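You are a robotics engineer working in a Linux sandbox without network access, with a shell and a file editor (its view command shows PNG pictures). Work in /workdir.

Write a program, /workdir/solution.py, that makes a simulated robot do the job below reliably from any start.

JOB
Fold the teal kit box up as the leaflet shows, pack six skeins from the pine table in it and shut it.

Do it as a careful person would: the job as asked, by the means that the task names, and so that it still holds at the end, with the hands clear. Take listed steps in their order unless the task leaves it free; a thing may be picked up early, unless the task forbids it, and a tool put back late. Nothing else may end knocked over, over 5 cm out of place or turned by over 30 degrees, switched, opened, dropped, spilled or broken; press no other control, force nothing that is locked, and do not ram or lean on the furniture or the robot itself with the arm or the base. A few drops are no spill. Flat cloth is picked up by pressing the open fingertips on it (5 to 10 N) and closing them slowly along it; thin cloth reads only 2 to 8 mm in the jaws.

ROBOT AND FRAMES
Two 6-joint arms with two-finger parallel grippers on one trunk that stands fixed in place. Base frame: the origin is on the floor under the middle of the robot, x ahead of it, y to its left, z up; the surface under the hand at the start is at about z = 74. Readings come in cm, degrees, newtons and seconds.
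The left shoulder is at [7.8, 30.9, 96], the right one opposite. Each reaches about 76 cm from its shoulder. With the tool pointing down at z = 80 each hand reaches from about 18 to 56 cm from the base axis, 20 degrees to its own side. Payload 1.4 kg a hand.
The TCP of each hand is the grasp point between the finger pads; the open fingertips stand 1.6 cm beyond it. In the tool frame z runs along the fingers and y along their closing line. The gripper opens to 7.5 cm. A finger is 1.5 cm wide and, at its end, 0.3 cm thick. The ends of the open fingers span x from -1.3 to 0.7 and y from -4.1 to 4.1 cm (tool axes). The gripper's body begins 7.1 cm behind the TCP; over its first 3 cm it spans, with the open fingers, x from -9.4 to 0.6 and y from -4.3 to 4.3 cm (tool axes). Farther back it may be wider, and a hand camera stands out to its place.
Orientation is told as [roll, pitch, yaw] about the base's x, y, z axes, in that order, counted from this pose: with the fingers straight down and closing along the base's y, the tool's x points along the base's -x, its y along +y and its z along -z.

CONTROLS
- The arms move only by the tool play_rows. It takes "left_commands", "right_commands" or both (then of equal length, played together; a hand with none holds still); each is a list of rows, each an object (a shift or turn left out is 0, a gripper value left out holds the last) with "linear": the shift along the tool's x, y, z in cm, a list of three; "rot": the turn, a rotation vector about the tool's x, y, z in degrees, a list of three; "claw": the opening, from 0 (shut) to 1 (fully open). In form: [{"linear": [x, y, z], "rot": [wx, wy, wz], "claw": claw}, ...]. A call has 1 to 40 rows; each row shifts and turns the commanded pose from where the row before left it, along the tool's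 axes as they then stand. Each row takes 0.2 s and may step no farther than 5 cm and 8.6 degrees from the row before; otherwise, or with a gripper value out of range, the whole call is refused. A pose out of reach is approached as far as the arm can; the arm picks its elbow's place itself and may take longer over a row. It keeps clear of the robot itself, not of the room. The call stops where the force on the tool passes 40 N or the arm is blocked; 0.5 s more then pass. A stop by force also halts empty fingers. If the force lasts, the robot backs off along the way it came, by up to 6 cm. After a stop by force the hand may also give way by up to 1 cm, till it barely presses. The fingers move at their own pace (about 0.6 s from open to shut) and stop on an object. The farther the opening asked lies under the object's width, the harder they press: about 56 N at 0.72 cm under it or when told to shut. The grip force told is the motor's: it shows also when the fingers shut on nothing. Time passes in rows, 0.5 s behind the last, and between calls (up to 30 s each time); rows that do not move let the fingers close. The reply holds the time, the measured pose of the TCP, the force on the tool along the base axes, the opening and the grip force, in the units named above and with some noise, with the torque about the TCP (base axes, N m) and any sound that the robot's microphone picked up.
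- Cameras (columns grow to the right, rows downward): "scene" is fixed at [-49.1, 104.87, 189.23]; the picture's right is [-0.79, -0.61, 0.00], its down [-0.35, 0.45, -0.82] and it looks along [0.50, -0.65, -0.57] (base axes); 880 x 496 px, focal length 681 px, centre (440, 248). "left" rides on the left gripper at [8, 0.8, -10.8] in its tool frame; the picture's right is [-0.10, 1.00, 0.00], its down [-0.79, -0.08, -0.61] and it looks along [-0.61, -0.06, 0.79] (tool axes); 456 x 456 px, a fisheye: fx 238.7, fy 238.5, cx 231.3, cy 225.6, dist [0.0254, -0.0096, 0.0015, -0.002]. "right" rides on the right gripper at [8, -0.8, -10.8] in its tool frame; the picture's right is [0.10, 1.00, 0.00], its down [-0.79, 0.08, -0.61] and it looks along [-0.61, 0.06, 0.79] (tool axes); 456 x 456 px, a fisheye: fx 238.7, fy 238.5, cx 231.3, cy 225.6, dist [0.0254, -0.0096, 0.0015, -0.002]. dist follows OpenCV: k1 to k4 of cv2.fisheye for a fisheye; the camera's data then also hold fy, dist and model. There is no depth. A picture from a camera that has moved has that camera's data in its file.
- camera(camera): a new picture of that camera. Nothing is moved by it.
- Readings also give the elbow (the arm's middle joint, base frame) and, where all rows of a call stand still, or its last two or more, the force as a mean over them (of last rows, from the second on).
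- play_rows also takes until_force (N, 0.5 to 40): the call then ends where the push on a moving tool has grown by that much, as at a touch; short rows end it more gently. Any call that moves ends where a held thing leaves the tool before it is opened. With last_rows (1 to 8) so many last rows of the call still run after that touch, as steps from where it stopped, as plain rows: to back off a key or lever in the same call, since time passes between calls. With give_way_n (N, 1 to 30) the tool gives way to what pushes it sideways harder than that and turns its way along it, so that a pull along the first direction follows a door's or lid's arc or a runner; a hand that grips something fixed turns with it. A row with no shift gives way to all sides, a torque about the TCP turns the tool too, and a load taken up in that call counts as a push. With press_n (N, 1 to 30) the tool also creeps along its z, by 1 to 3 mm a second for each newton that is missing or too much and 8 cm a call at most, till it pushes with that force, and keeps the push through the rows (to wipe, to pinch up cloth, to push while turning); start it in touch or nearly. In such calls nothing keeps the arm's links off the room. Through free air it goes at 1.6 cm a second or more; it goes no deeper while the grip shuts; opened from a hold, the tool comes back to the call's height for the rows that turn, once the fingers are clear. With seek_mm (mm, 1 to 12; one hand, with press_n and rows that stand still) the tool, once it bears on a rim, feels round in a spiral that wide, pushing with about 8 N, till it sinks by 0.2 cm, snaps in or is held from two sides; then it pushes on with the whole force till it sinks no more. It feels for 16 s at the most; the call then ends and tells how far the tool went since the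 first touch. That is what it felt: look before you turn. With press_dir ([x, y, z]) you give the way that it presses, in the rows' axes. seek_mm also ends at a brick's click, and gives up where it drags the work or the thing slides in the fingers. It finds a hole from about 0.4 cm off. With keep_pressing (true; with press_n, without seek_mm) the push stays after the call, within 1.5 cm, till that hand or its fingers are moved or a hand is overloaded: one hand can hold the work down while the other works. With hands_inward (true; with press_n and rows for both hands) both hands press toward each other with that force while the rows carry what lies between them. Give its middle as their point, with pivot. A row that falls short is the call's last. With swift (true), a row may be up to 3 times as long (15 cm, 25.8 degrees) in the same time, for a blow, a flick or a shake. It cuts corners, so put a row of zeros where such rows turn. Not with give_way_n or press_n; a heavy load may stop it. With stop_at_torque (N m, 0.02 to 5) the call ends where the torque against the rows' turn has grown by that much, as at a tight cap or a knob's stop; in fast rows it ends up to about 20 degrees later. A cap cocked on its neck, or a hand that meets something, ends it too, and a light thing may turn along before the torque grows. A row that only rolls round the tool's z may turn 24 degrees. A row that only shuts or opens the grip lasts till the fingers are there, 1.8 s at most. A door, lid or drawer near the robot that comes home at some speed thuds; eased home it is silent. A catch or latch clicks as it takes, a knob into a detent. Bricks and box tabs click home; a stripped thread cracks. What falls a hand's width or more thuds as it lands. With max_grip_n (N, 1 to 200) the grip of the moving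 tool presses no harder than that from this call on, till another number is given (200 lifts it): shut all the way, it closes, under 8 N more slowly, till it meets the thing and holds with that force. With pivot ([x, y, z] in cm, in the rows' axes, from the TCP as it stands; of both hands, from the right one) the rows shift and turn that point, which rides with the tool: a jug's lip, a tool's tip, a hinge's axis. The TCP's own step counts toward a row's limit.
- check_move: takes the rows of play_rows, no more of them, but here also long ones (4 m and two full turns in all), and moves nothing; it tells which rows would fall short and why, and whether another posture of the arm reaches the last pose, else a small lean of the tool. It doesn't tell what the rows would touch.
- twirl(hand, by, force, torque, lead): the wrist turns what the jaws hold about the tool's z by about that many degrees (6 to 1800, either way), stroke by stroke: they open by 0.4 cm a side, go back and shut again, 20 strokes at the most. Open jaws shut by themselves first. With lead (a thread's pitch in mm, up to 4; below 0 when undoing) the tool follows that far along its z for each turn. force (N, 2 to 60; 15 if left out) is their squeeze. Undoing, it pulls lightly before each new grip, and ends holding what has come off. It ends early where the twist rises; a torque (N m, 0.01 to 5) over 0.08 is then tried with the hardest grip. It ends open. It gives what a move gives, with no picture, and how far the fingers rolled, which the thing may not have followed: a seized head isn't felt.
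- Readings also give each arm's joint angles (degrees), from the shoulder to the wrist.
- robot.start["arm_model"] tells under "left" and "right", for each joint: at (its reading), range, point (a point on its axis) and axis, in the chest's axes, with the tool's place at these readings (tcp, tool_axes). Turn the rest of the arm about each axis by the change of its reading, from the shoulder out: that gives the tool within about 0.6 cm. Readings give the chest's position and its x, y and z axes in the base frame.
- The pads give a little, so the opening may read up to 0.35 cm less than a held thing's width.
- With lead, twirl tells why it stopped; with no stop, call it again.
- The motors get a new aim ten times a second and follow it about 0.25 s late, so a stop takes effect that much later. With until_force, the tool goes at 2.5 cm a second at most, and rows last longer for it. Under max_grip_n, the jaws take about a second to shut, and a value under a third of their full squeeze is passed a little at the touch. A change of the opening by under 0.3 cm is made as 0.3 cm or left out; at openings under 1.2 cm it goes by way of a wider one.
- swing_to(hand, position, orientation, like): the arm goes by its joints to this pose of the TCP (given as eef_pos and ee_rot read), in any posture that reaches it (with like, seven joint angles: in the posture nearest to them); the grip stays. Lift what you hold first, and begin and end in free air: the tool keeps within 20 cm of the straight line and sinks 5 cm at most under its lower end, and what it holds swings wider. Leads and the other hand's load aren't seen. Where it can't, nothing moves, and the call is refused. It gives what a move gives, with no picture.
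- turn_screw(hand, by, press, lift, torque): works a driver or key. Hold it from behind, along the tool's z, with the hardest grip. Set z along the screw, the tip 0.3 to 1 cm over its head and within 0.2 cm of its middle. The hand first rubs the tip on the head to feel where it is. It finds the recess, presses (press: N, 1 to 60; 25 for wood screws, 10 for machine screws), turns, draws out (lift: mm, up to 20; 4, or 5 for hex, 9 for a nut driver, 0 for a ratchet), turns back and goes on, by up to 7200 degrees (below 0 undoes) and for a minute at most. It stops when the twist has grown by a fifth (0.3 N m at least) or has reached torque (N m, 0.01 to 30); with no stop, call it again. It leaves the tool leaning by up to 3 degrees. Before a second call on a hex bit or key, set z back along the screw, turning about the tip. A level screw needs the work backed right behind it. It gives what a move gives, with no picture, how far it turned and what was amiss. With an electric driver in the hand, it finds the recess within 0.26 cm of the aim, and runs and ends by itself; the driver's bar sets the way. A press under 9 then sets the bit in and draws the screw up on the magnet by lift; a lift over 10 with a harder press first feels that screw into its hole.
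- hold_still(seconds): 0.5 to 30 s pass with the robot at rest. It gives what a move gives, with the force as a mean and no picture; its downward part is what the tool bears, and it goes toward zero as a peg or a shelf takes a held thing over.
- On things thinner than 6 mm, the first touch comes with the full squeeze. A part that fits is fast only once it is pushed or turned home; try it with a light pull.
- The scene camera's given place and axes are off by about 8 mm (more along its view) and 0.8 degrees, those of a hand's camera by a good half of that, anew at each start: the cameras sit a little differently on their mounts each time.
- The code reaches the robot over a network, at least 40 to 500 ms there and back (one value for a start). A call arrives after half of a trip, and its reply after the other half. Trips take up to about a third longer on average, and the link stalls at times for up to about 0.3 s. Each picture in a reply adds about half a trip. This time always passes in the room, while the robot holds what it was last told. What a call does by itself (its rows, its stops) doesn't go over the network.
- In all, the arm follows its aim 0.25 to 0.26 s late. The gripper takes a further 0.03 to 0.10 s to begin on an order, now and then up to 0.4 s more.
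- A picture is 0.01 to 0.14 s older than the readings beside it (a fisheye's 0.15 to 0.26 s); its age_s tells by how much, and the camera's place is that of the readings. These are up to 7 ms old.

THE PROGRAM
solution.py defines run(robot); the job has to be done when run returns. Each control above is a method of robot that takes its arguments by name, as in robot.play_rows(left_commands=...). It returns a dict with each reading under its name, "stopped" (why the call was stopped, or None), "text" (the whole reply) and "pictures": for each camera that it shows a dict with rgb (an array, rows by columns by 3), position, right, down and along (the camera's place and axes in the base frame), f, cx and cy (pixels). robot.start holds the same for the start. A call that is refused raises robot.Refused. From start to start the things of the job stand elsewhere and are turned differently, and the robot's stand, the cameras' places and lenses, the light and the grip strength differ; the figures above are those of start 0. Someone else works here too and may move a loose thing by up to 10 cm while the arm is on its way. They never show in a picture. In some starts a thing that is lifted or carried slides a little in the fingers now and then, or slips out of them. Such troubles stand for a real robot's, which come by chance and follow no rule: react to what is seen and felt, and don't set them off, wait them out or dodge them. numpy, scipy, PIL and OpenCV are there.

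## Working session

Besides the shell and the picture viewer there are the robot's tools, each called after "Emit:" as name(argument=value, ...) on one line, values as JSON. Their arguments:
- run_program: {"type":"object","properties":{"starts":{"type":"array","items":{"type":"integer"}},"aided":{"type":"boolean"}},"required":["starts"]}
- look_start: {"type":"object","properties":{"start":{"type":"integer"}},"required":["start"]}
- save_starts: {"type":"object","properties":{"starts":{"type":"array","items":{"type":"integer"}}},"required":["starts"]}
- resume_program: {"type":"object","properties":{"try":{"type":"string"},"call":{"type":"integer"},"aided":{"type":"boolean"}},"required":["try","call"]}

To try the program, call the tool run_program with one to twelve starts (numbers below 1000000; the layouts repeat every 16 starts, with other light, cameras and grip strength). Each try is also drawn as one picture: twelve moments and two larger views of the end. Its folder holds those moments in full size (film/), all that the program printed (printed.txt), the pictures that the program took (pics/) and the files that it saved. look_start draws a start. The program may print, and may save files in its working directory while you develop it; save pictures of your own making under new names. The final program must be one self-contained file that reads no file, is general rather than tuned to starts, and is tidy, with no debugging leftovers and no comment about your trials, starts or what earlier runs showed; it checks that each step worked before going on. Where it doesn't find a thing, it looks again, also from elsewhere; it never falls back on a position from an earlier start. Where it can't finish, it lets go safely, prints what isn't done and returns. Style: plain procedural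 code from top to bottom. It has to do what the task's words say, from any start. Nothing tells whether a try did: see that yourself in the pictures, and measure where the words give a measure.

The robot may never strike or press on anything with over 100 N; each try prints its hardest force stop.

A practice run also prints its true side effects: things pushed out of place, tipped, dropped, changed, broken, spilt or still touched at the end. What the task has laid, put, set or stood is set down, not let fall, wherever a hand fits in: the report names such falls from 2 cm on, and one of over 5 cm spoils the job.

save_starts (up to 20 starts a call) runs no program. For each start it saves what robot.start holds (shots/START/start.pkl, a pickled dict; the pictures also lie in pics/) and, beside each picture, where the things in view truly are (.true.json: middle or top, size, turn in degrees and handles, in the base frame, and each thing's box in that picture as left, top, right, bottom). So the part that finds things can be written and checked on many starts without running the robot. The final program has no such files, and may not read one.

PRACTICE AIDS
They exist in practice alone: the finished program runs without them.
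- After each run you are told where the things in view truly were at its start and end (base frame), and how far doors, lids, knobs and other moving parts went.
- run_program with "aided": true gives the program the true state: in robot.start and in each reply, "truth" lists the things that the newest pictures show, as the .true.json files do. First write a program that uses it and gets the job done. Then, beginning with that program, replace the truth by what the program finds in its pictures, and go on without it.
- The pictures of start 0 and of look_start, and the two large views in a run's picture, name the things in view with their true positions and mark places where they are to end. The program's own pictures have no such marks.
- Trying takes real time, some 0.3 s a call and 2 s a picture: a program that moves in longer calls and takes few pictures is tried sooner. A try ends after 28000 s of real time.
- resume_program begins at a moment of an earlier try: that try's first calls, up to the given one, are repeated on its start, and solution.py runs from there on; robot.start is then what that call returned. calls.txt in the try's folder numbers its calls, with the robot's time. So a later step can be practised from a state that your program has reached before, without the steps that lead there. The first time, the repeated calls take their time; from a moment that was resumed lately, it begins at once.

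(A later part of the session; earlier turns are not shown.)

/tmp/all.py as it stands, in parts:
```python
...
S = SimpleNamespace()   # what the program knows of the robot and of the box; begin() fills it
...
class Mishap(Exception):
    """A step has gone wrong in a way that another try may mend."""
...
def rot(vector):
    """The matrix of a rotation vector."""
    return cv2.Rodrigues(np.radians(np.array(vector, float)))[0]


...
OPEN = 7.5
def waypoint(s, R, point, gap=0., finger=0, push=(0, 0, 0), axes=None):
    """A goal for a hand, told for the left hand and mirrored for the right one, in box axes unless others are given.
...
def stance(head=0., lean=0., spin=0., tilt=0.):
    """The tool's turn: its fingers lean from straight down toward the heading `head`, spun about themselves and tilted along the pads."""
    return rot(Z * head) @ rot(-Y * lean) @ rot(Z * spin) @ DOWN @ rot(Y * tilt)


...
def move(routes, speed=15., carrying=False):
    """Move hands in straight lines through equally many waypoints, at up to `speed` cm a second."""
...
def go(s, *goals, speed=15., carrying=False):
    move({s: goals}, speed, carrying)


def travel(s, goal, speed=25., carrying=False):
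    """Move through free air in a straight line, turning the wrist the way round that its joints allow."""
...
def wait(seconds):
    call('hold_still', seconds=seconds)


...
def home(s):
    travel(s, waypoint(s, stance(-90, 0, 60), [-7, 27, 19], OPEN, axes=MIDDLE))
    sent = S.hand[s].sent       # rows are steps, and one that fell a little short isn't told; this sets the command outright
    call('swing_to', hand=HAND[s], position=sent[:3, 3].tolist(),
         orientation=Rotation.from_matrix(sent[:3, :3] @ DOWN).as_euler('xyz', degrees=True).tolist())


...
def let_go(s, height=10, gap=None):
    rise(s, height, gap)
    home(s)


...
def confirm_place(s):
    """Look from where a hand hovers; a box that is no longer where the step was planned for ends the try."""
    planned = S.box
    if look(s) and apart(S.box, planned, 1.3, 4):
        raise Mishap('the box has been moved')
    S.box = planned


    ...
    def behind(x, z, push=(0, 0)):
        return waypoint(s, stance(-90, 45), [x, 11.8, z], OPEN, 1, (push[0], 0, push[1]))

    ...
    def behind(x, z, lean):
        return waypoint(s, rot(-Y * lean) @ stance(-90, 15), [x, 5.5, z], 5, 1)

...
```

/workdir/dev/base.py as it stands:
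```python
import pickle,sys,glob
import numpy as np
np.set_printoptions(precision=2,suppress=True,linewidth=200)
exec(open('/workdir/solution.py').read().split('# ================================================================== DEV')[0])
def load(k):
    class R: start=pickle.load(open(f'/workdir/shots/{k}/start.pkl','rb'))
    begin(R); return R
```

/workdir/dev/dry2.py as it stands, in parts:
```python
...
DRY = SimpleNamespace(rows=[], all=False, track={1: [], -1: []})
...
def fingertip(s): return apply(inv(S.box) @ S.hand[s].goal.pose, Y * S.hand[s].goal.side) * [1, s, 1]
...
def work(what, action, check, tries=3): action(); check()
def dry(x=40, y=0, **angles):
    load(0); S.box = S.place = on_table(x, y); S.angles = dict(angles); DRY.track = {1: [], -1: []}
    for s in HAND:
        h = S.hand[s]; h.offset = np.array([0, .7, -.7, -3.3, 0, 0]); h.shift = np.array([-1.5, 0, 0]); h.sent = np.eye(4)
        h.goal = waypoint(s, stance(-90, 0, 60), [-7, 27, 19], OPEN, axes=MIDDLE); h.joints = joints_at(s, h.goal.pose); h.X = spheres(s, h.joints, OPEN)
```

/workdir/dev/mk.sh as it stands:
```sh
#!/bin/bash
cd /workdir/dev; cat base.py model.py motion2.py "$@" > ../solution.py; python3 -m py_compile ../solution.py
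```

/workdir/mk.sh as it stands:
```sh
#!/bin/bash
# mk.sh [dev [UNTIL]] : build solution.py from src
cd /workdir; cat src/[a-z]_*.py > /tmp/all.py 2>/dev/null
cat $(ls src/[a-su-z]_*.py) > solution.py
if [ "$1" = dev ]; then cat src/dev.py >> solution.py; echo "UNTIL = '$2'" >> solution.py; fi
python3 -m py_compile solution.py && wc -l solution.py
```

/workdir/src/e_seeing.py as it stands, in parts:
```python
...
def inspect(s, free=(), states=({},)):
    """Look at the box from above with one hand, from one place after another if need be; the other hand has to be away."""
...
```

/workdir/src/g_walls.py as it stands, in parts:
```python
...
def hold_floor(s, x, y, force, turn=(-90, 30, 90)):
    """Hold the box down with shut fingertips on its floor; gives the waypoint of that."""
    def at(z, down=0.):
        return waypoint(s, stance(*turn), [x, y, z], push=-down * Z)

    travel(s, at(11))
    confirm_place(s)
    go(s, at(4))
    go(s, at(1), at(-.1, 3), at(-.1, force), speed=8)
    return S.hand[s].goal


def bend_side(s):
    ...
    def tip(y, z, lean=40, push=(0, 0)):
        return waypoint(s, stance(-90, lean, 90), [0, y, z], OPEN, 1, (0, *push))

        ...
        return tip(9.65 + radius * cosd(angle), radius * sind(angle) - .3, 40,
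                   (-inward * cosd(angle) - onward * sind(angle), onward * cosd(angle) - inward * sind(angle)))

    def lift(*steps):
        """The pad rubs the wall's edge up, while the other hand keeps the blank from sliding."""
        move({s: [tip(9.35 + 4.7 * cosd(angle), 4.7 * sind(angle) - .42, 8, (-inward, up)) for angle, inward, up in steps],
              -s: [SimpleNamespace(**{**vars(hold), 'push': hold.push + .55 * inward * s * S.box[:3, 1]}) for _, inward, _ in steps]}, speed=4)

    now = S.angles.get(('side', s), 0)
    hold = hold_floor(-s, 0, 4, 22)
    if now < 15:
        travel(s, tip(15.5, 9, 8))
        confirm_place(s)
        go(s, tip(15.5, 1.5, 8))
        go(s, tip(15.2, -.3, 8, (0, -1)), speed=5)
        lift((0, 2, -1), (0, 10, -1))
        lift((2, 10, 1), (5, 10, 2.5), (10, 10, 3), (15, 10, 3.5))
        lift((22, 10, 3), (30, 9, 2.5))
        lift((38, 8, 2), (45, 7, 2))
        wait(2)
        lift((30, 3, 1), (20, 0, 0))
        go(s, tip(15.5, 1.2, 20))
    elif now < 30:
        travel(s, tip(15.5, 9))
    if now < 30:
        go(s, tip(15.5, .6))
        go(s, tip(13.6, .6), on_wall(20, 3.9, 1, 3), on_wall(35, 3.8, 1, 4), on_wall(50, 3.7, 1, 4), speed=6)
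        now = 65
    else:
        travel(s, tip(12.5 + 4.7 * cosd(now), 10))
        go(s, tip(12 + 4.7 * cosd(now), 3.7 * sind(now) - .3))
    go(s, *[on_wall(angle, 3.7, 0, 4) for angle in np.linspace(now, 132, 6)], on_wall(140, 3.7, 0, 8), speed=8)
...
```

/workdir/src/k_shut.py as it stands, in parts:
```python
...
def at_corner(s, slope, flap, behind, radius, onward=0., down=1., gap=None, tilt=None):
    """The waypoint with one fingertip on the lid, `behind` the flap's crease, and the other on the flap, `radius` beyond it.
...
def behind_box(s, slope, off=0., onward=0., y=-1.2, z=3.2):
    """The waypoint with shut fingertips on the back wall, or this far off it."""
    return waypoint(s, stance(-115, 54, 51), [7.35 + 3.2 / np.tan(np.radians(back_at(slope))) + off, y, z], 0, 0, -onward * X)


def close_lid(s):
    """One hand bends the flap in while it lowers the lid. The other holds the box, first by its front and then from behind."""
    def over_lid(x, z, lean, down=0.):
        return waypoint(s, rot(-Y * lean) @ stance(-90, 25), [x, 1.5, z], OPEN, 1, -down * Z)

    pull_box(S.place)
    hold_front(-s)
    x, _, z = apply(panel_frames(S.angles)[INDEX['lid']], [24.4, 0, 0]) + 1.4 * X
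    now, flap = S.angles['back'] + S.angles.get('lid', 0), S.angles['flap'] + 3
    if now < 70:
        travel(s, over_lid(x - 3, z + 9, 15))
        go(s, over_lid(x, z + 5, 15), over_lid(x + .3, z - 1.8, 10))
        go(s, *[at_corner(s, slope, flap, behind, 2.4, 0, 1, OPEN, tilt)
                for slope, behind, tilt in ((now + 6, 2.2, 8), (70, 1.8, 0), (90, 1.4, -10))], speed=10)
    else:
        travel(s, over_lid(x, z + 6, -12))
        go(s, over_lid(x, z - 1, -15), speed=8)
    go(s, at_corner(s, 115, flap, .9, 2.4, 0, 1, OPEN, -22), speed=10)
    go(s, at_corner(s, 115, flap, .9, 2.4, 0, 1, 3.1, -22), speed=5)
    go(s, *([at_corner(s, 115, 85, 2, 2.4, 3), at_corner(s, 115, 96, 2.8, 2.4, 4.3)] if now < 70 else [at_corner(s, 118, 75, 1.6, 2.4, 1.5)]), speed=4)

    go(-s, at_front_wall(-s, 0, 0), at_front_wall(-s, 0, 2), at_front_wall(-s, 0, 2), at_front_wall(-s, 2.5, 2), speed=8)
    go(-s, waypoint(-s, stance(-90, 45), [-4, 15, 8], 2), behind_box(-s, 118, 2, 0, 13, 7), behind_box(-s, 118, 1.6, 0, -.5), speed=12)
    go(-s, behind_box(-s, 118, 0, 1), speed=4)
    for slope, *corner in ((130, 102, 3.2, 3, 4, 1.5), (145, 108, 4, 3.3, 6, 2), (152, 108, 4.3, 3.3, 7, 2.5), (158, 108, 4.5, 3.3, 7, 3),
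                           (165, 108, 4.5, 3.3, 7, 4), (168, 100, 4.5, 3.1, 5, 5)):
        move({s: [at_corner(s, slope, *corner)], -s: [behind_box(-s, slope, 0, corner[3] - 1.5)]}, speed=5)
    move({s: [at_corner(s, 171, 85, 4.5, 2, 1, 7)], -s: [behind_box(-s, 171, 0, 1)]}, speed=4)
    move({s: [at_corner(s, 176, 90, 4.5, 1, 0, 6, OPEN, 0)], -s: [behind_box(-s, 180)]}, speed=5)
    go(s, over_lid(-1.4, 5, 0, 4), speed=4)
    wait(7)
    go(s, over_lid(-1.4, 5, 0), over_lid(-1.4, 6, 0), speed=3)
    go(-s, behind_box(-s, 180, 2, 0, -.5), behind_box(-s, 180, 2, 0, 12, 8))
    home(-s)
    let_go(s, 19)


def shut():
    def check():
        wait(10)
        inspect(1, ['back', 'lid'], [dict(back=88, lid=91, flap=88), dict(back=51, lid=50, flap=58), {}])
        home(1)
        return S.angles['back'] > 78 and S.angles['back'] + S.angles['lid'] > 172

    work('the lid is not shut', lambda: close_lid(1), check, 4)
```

View /workdir/tmp/v.png

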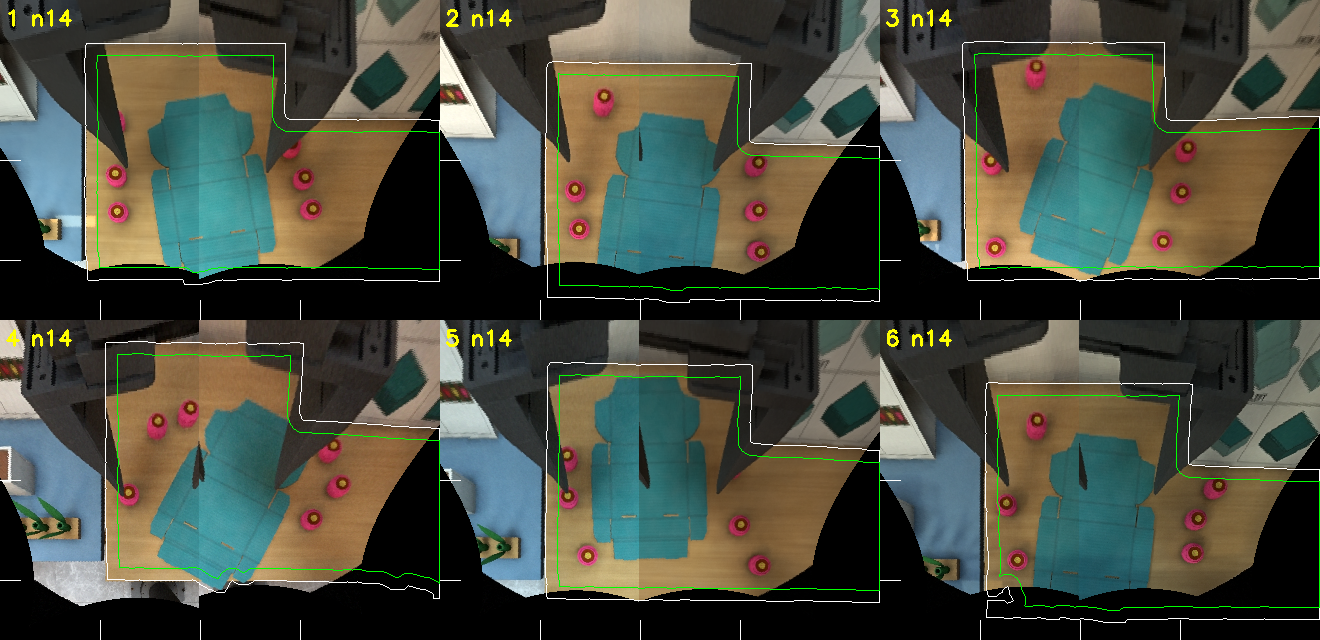

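```bash
cd /workdir && python3 - <<'EOF'
p='src/g_walls.py'; t=open(p).read()
t=t.replace('''    go(s, at(4))
    go(s, at(1), at(-.1, 3), at(-.1, force), speed=8)
''','''    go(s, at(4), at(1.2))
    go(s, at(-.1, 2), speed=2.5)
    go(s, at(-.1, force))
''')
a=t.index("    now = S.angles.get(('side', s), 0)\n"); b=t.index("    elif now < 30:\n")
t=t[:a]+'''    def pry():
        """A try that slips off still leaves the edge a little raised, which gives the next one more hold."""
        for _ in range(4):
            go(s, tip(15.5, 1.5, 8))
            go(s, tip(15.2, -.3, 8, (0, -1)), speed=4)
            lift((0, 2, -1), (0, 10, -1))
            lift((2, 10, 1), (5, 10, 2.5), (10, 10, 3), (15, 10, 3.5), (22, 10, 3), (30, 9, 2.5), (38, 8, 2), (45, 7, 2))
            if fingertip(s)[1] > 9.3:
                wait(2)
                return lift((30, 3, 1), (20, 0, 0))
            lift((60, 0, 4))
            go(s, tip(15.5, 4.5, 8))
        raise Mishap('the side wall slips off the finger')

    now = S.angles.get(('side', s), 0)
    hold = hold_floor(-s, 0, 4, 22)
    if now < 15:
        travel(s, tip(15.5, 9, 8))
        confirm_place(s)
        pry()
        go(s, tip(15.5, 1.2, 20))
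'''+t[b:]
open(p,'w').write(t)

p='src/k_shut.py'; t=open(p).read()
t=t.replace('''def close_lid(s):
    """One hand bends the flap in while it lowers the lid. The other holds the box, first by its front and then from behind."""
    def over_lid(x, z, lean, down=0.):
        return waypoint(s, rot(-Y * lean) @ stance(-90, 25), [x, 1.5, z], OPEN, 1, -down * Z)

''','''def over_lid(s, x, z, lean, down=0.):
    return waypoint(s, rot(-Y * lean) @ stance(-90, 25), [x, 1.5, z], OPEN, 1, -down * Z)


def press_lid(s):
    """Press the lid down level with one fingertip, and give its creases time to set."""
    for down in range(2, 11, 2):
        go(s, over_lid(s, -1.4, 5.1, -10, down), speed=3)
        if fingertip(s)[2] < 5.25:
            break
    wait(7)
    go(s, over_lid(s, -1.4, 6, -10), speed=3)


def close_lid(s):
    """One hand bends the flap in while it lowers the lid. The other holds the box, first by its front and then from behind."""
''')
for x in ('over_lid(x - 3','over_lid(x, z + 5','over_lid(x + .3','over_lid(x, z + 6','over_lid(x, z - 1'):
    t=t.replace(x,x.replace('over_lid(','over_lid(s, '))
a=t.index("    move({s: [at_corner(s, 176, 90"); b=t.index("    go(-s, behind_box(-s, 180, 2, 0, -.5)")
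t=t[:a]+'''    move({s: [at_corner(s, 174, 90, 4.5, 1, 0, 6, 5.5, -14)], -s: [behind_box(-s, 180)]}, speed=4)     # draws the near fingertip out
    press_lid(s)
'''+t[b:]
a=t.index("def shut():")
t=t[:a]+'''def shut():
    def close():
        if S.angles['back'] + S.angles.get('lid', 0) < 150:
            return close_lid(1)
        travel(1, over_lid(1, -1.4, 13, -10))
        press_lid(1)
        let_go(1, 19)

    def check():
        wait(10)
        inspect(1, ['back', 'lid'], [dict(back=88, lid=91, flap=88), dict(back=51, lid=50, flap=58), {}])
        home(1)
        return S.angles['back'] > 76 and S.angles['back'] + S.angles['lid'] > 174

    work('the lid is not shut', close, check, 5)


'''
open(p,'w').write(t)
EOF
./mk.sh dev; cat dev/dry2.py; cat tmp/d1.py
```

```text
1798 solution.py
# exec after base.py : dry run of steps with limits and clearances
from scipy.spatial import cKDTree
import traceback
def hand_spheres(gap):
    out = []
    for d in (0.15, 1, 2, 3, 4, 5.2, 6.5, 7.5):
        t = np.interp(d, [0, 2, 4, 5.5, 8], [.3, .7, 1.4, 2.6, 2.7]); w = np.interp(d, [0, 2, 4, 6, 7, 8], [1.4, 3, 5, 8.5, 10, 10])
        for x in np.linspace(.7 - t / 2, .7 - w + t / 2, 5):
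            out += [(x, s * (gap / 2 + t / 2), 1.6 - d, t / 2, 0) for s in (1, -1)]
    out += [(x, y, -8.4, 1.3, 1) for x in np.linspace(-8.1, -.7, 5) for y in (-3, -1, 1, 3)]
    out += [(-4.4, 0, z, 3., 1) for z in (-11, -13, -15, -17, -19)]
    out += [(x, 0, -11.5, 1.2, 2) for x in (0, 2, 4, 6)] + [(9, 0, -12.2, 2.9, 2)]
    return np.array(out)
def spheres(s, q, gap):
    T, p, a = chain(s, q); T = frame(p=S.hand[s].shift) @ T; p = p + S.hand[s].shift
    H = hand_spheres(gap); H[:, :3] = apply(T, H[:, :3])
    w = apply(T, [-4.4, 0, 0]); w = w + T[:3, 2] * ((p[4] - w) @ T[:3, 2])
    c = lambda i: p[i] + a[i] * ((w - p[i]) @ a[i])
    out5 = a[4] * np.sign(a[4] @ (p[4] - w))
    more = [np.r_[w + out5 * d, 3.3, 3] for d in (0, 4, 6.5)] + [np.r_[c(3) + (c(2) - c(3)) * k, 3.8, 4] for k in np.linspace(0, 1, 8)]
    return np.r_[H, more]
PART = ['finger', 'body', 'cam', 'j5', 'fore']
def panel_points(angles, skip=('floor',)):
    F = panel_frames(angles); out = []
    for n, (par, _, _, poly) in PANELS.items():
        if n in skip: continue
        poly = np.array(poly, np.float32); lo, hi = poly.min(0), poly.max(0)
        g = np.array([(x, y) for x in np.linspace(lo[0], hi[0], int((hi[0] - lo[0]) / .7) + 2) for y in np.linspace(lo[1], hi[1], int((hi[1] - lo[1]) / .7) + 2)
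                      if cv2.pointPolygonTest(poly, (float(x), float(y)), True) > -.05])
        p = apply(F[INDEX[n]], np.c_[g, np.full(len(g), .125)])
        out.append(p[p[:, 2] > .6])
    return np.concatenate(out)
DRY = SimpleNamespace(rows=[], all=False, track={1: [], -1: []})
def play(paths, carrying=False):
    at = [f for f in traceback.extract_stack()[:-1] if f.name not in ('move', 'go', 'play', 'travel', 'rise', 'let_go', 'grip')][-1]
    m = dict(lim=(99,), hands=(99,), plat=(99,), tab=(99,), miss=(0,), ymax=(0,))
    for goals in zip(*paths.values()):
        for s, g in zip(paths, goals):
            h = S.hand[s]; h.goal = g; h.joints = joints_at(s, g.pose); h.X = spheres(s, h.joints, g.gap); DRY.track[s].append(h.X)
            D = inv(frame(p=h.shift) @ chain(s, h.joints)[0] @ TIP) @ g.pose
            m['miss'] = max(m['miss'], (np.linalg.norm(rotvec(D[:3, :3])) + 10 * np.linalg.norm(D[:3, 3]),))
            q = h.joints - h.offset; lim = np.minimum(q - S.arm[s].range[:, 0], S.arm[s].range[:, 1] - q)
            m['lim'] = min(m['lim'], (lim.min(), f'j{lim.argmin() + 1}'))
            Y_ = h.X[h.X[:, 4] > 0]; z = Y_[:, 2] - Y_[:, 3] - TABLE; m['tab'] = min(m['tab'], (z.min(), PART[int(Y_[z.argmin(), 4])]))
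            d = np.linalg.norm(np.maximum(np.abs(h.X[:, :3] - [0, 0, 87.5]) - [15, 38, 2.5], 0), axis=1) - h.X[:, 3]; m['plat'] = min(m['plat'], (d.min(), PART[int(h.X[d.argmin(), 4])]))
            low = h.X[h.X[:, 2] - h.X[:, 3] < 85]
            if s > 0 and len(low): m['ymax'] = max(m['ymax'], ((low[:, 1] + low[:, 3]).max(),))
        A, B = S.hand[1].X, S.hand[-1].X
        D = np.linalg.norm(A[:, None, :3] - B[None, :, :3], axis=2) - A[:, None, 3] - B[None, :, 3]; i, j = np.unravel_index(D.argmin(), D.shape)
        m['hands'] = min(m['hands'], (D.min(), PART[int(A[i, 4])] + '/' + PART[int(B[j, 4])]))
    bad = [k for k, lo in (('lim', 3), ('hands', 4), ('plat', 5), ('tab', 3.2)) if m[k][0] < lo] + ['miss'] * int(m['miss'][0] > 1) + ['ymax'] * int(m['ymax'][0] > 28)
    if bad or DRY.all: print('  ', ''.join('RL'[s > 0] for s in paths), f'{at.name}:{at.lineno}', *[f'{k}={m[k][0]:.1f}{m[k][1] if len(m[k]) > 1 else ""}' for k in (m if DRY.all else bad)])
def call(control, **a): return dict(stopped=None)
def fingertip(s): return apply(inv(S.box) @ S.hand[s].goal.pose, Y * S.hand[s].goal.side) * [1, s, 1]
def opening(s): return S.hand[s].goal.gap
def settle(*a): pass
def look(*a): return True
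def work(what, action, check, tries=3): action(); check()
def dry(x=40, y=0, **angles):
    load(0); S.box = S.place = on_table(x, y); S.angles = dict(angles); DRY.track = {1: [], -1: []}
    for s in HAND:
        h = S.hand[s]; h.offset = np.array([0, .7, -.7, -3.3, 0, 0]); h.shift = np.array([-1.5, 0, 0]); h.sent = np.eye(4)
        h.goal = waypoint(s, stance(-90, 0, 60), [-7, 27, 19], OPEN, axes=MIDDLE); h.joints = joints_at(s, h.goal.pose); h.X = spheres(s, h.joints, OPEN)
exec(open('/workdir/dev/base.py').read()); exec(open('/workdir/dev/dry2.py').read())
def opening(s): return .9
for x,y,a in ((34.5,0,dict(back=44,flap=54)),(34.5,0,dict(back=51,lid=50,flap=58))):
    print(x,y); dry(x,y,**a); close_lid(1)
```

```bash
cd /workdir && cat > tmp/d1.py <<'EOF'
exec(open('/workdir/dev/base.py').read()); exec(open('/workdir/dev/dry2.py').read())
def opening(s): return .9
DRY.all=True
dry(34.5,0,back=44,flap=54); close_lid(1)
EOF
python3 tmp/d1.py | tail -14; ls runs/072_start5/*.pkl; grep -h 'MARK pack' runs/072_start*/log.txt | cut -c1-40
```

```text
   LR close_lid:1593 lim=17.0j4 hands=5.1finger/fore plat=13.9finger tab=3.8cam miss=0.2 ymax=0.0
   LR close_lid:1593 lim=23.3j3 hands=7.9finger/fore plat=10.3finger tab=3.8cam miss=0.2 ymax=3.4
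   LR close_lid:1593 lim=23.3j3 hands=8.3finger/finger plat=8.8finger tab=3.8cam miss=0.2 ymax=4.4
   LR close_lid:1593 lim=23.3j3 hands=8.4finger/finger plat=7.9finger tab=3.8cam miss=0.2 ymax=5.0
   LR close_lid:1593 lim=23.3j3 hands=8.6finger/finger plat=6.4body tab=3.8cam miss=0.2 ymax=18.4
   LR close_lid:1593 lim=23.3j3 hands=8.5finger/finger plat=6.4body tab=3.8cam miss=0.2 ymax=18.4
   LR close_lid:1594 lim=23.3j3 hands=8.4finger/finger plat=6.8body tab=3.8cam miss=0.2 ymax=18.4
   LR close_lid:1595 lim=23.3j3 hands=5.3finger/body plat=8.2finger tab=3.8cam miss=0.2 ymax=5.4
   L press_lid:1563 lim=46.5j4 hands=5.4finger/body plat=9.2finger tab=11.4cam miss=0.1 ymax=5.4
   L press_lid:1567 lim=50.2j4 hands=5.9finger/body plat=9.2finger tab=11.9cam miss=0.1 ymax=5.4
   R close_lid:1597 lim=1.5j4 hands=8.0finger/body plat=15.5fore tab=3.8cam miss=1.5 ymax=0.0
   R home:618 lim=3.8j4 hands=11.7finger/finger plat=14.8finger tab=11.7cam miss=0.1 ymax=0.0
   L close_lid:1599 lim=24.2j4 hands=13.4finger/finger plat=9.2finger tab=12.3cam miss=0.1 ymax=5.0
   L home:618 lim=16.1j4 hands=16.6finger/finger plat=11.2finger tab=25.4cam miss=0.1 ymax=0.0
runs/072_start5/shots.pkl
runs/072_start5/state_failed_shut.pkl
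runs/072_start5/state_fold_back_ears.pkl
runs/072_start5/state_fold_flap.pkl
runs/072_start5/state_fold_front_ears.pkl
runs/072_start5/state_fold_left_wing.pkl
runs/072_start5/state_fold_right_wing.pkl
runs/072_start5/state_fold_sides.pkl
runs/072_start5/state_get_ready.pkl
runs/072_start5/state_lock_front.pkl
runs/072_start5/state_pack.pkl
runs/072_start5/state_start_back.pkl
runs/072_start5/state_start_front.pkl
runs/072_start5/track.pkl
MARK pack call 741 time 1234.5 | sR=89 b
MARK pack call 805 time 1370.2 | sR=89 f
MARK pack call 793 time 1305.3 | sR=91 b
MARK pack call 815 time 1589.5 | sR=90 b
MARK pack call 872 time 1520.2 | sR=89 f
MARK pack call 814 time 1388.5 | sR=91 b
```

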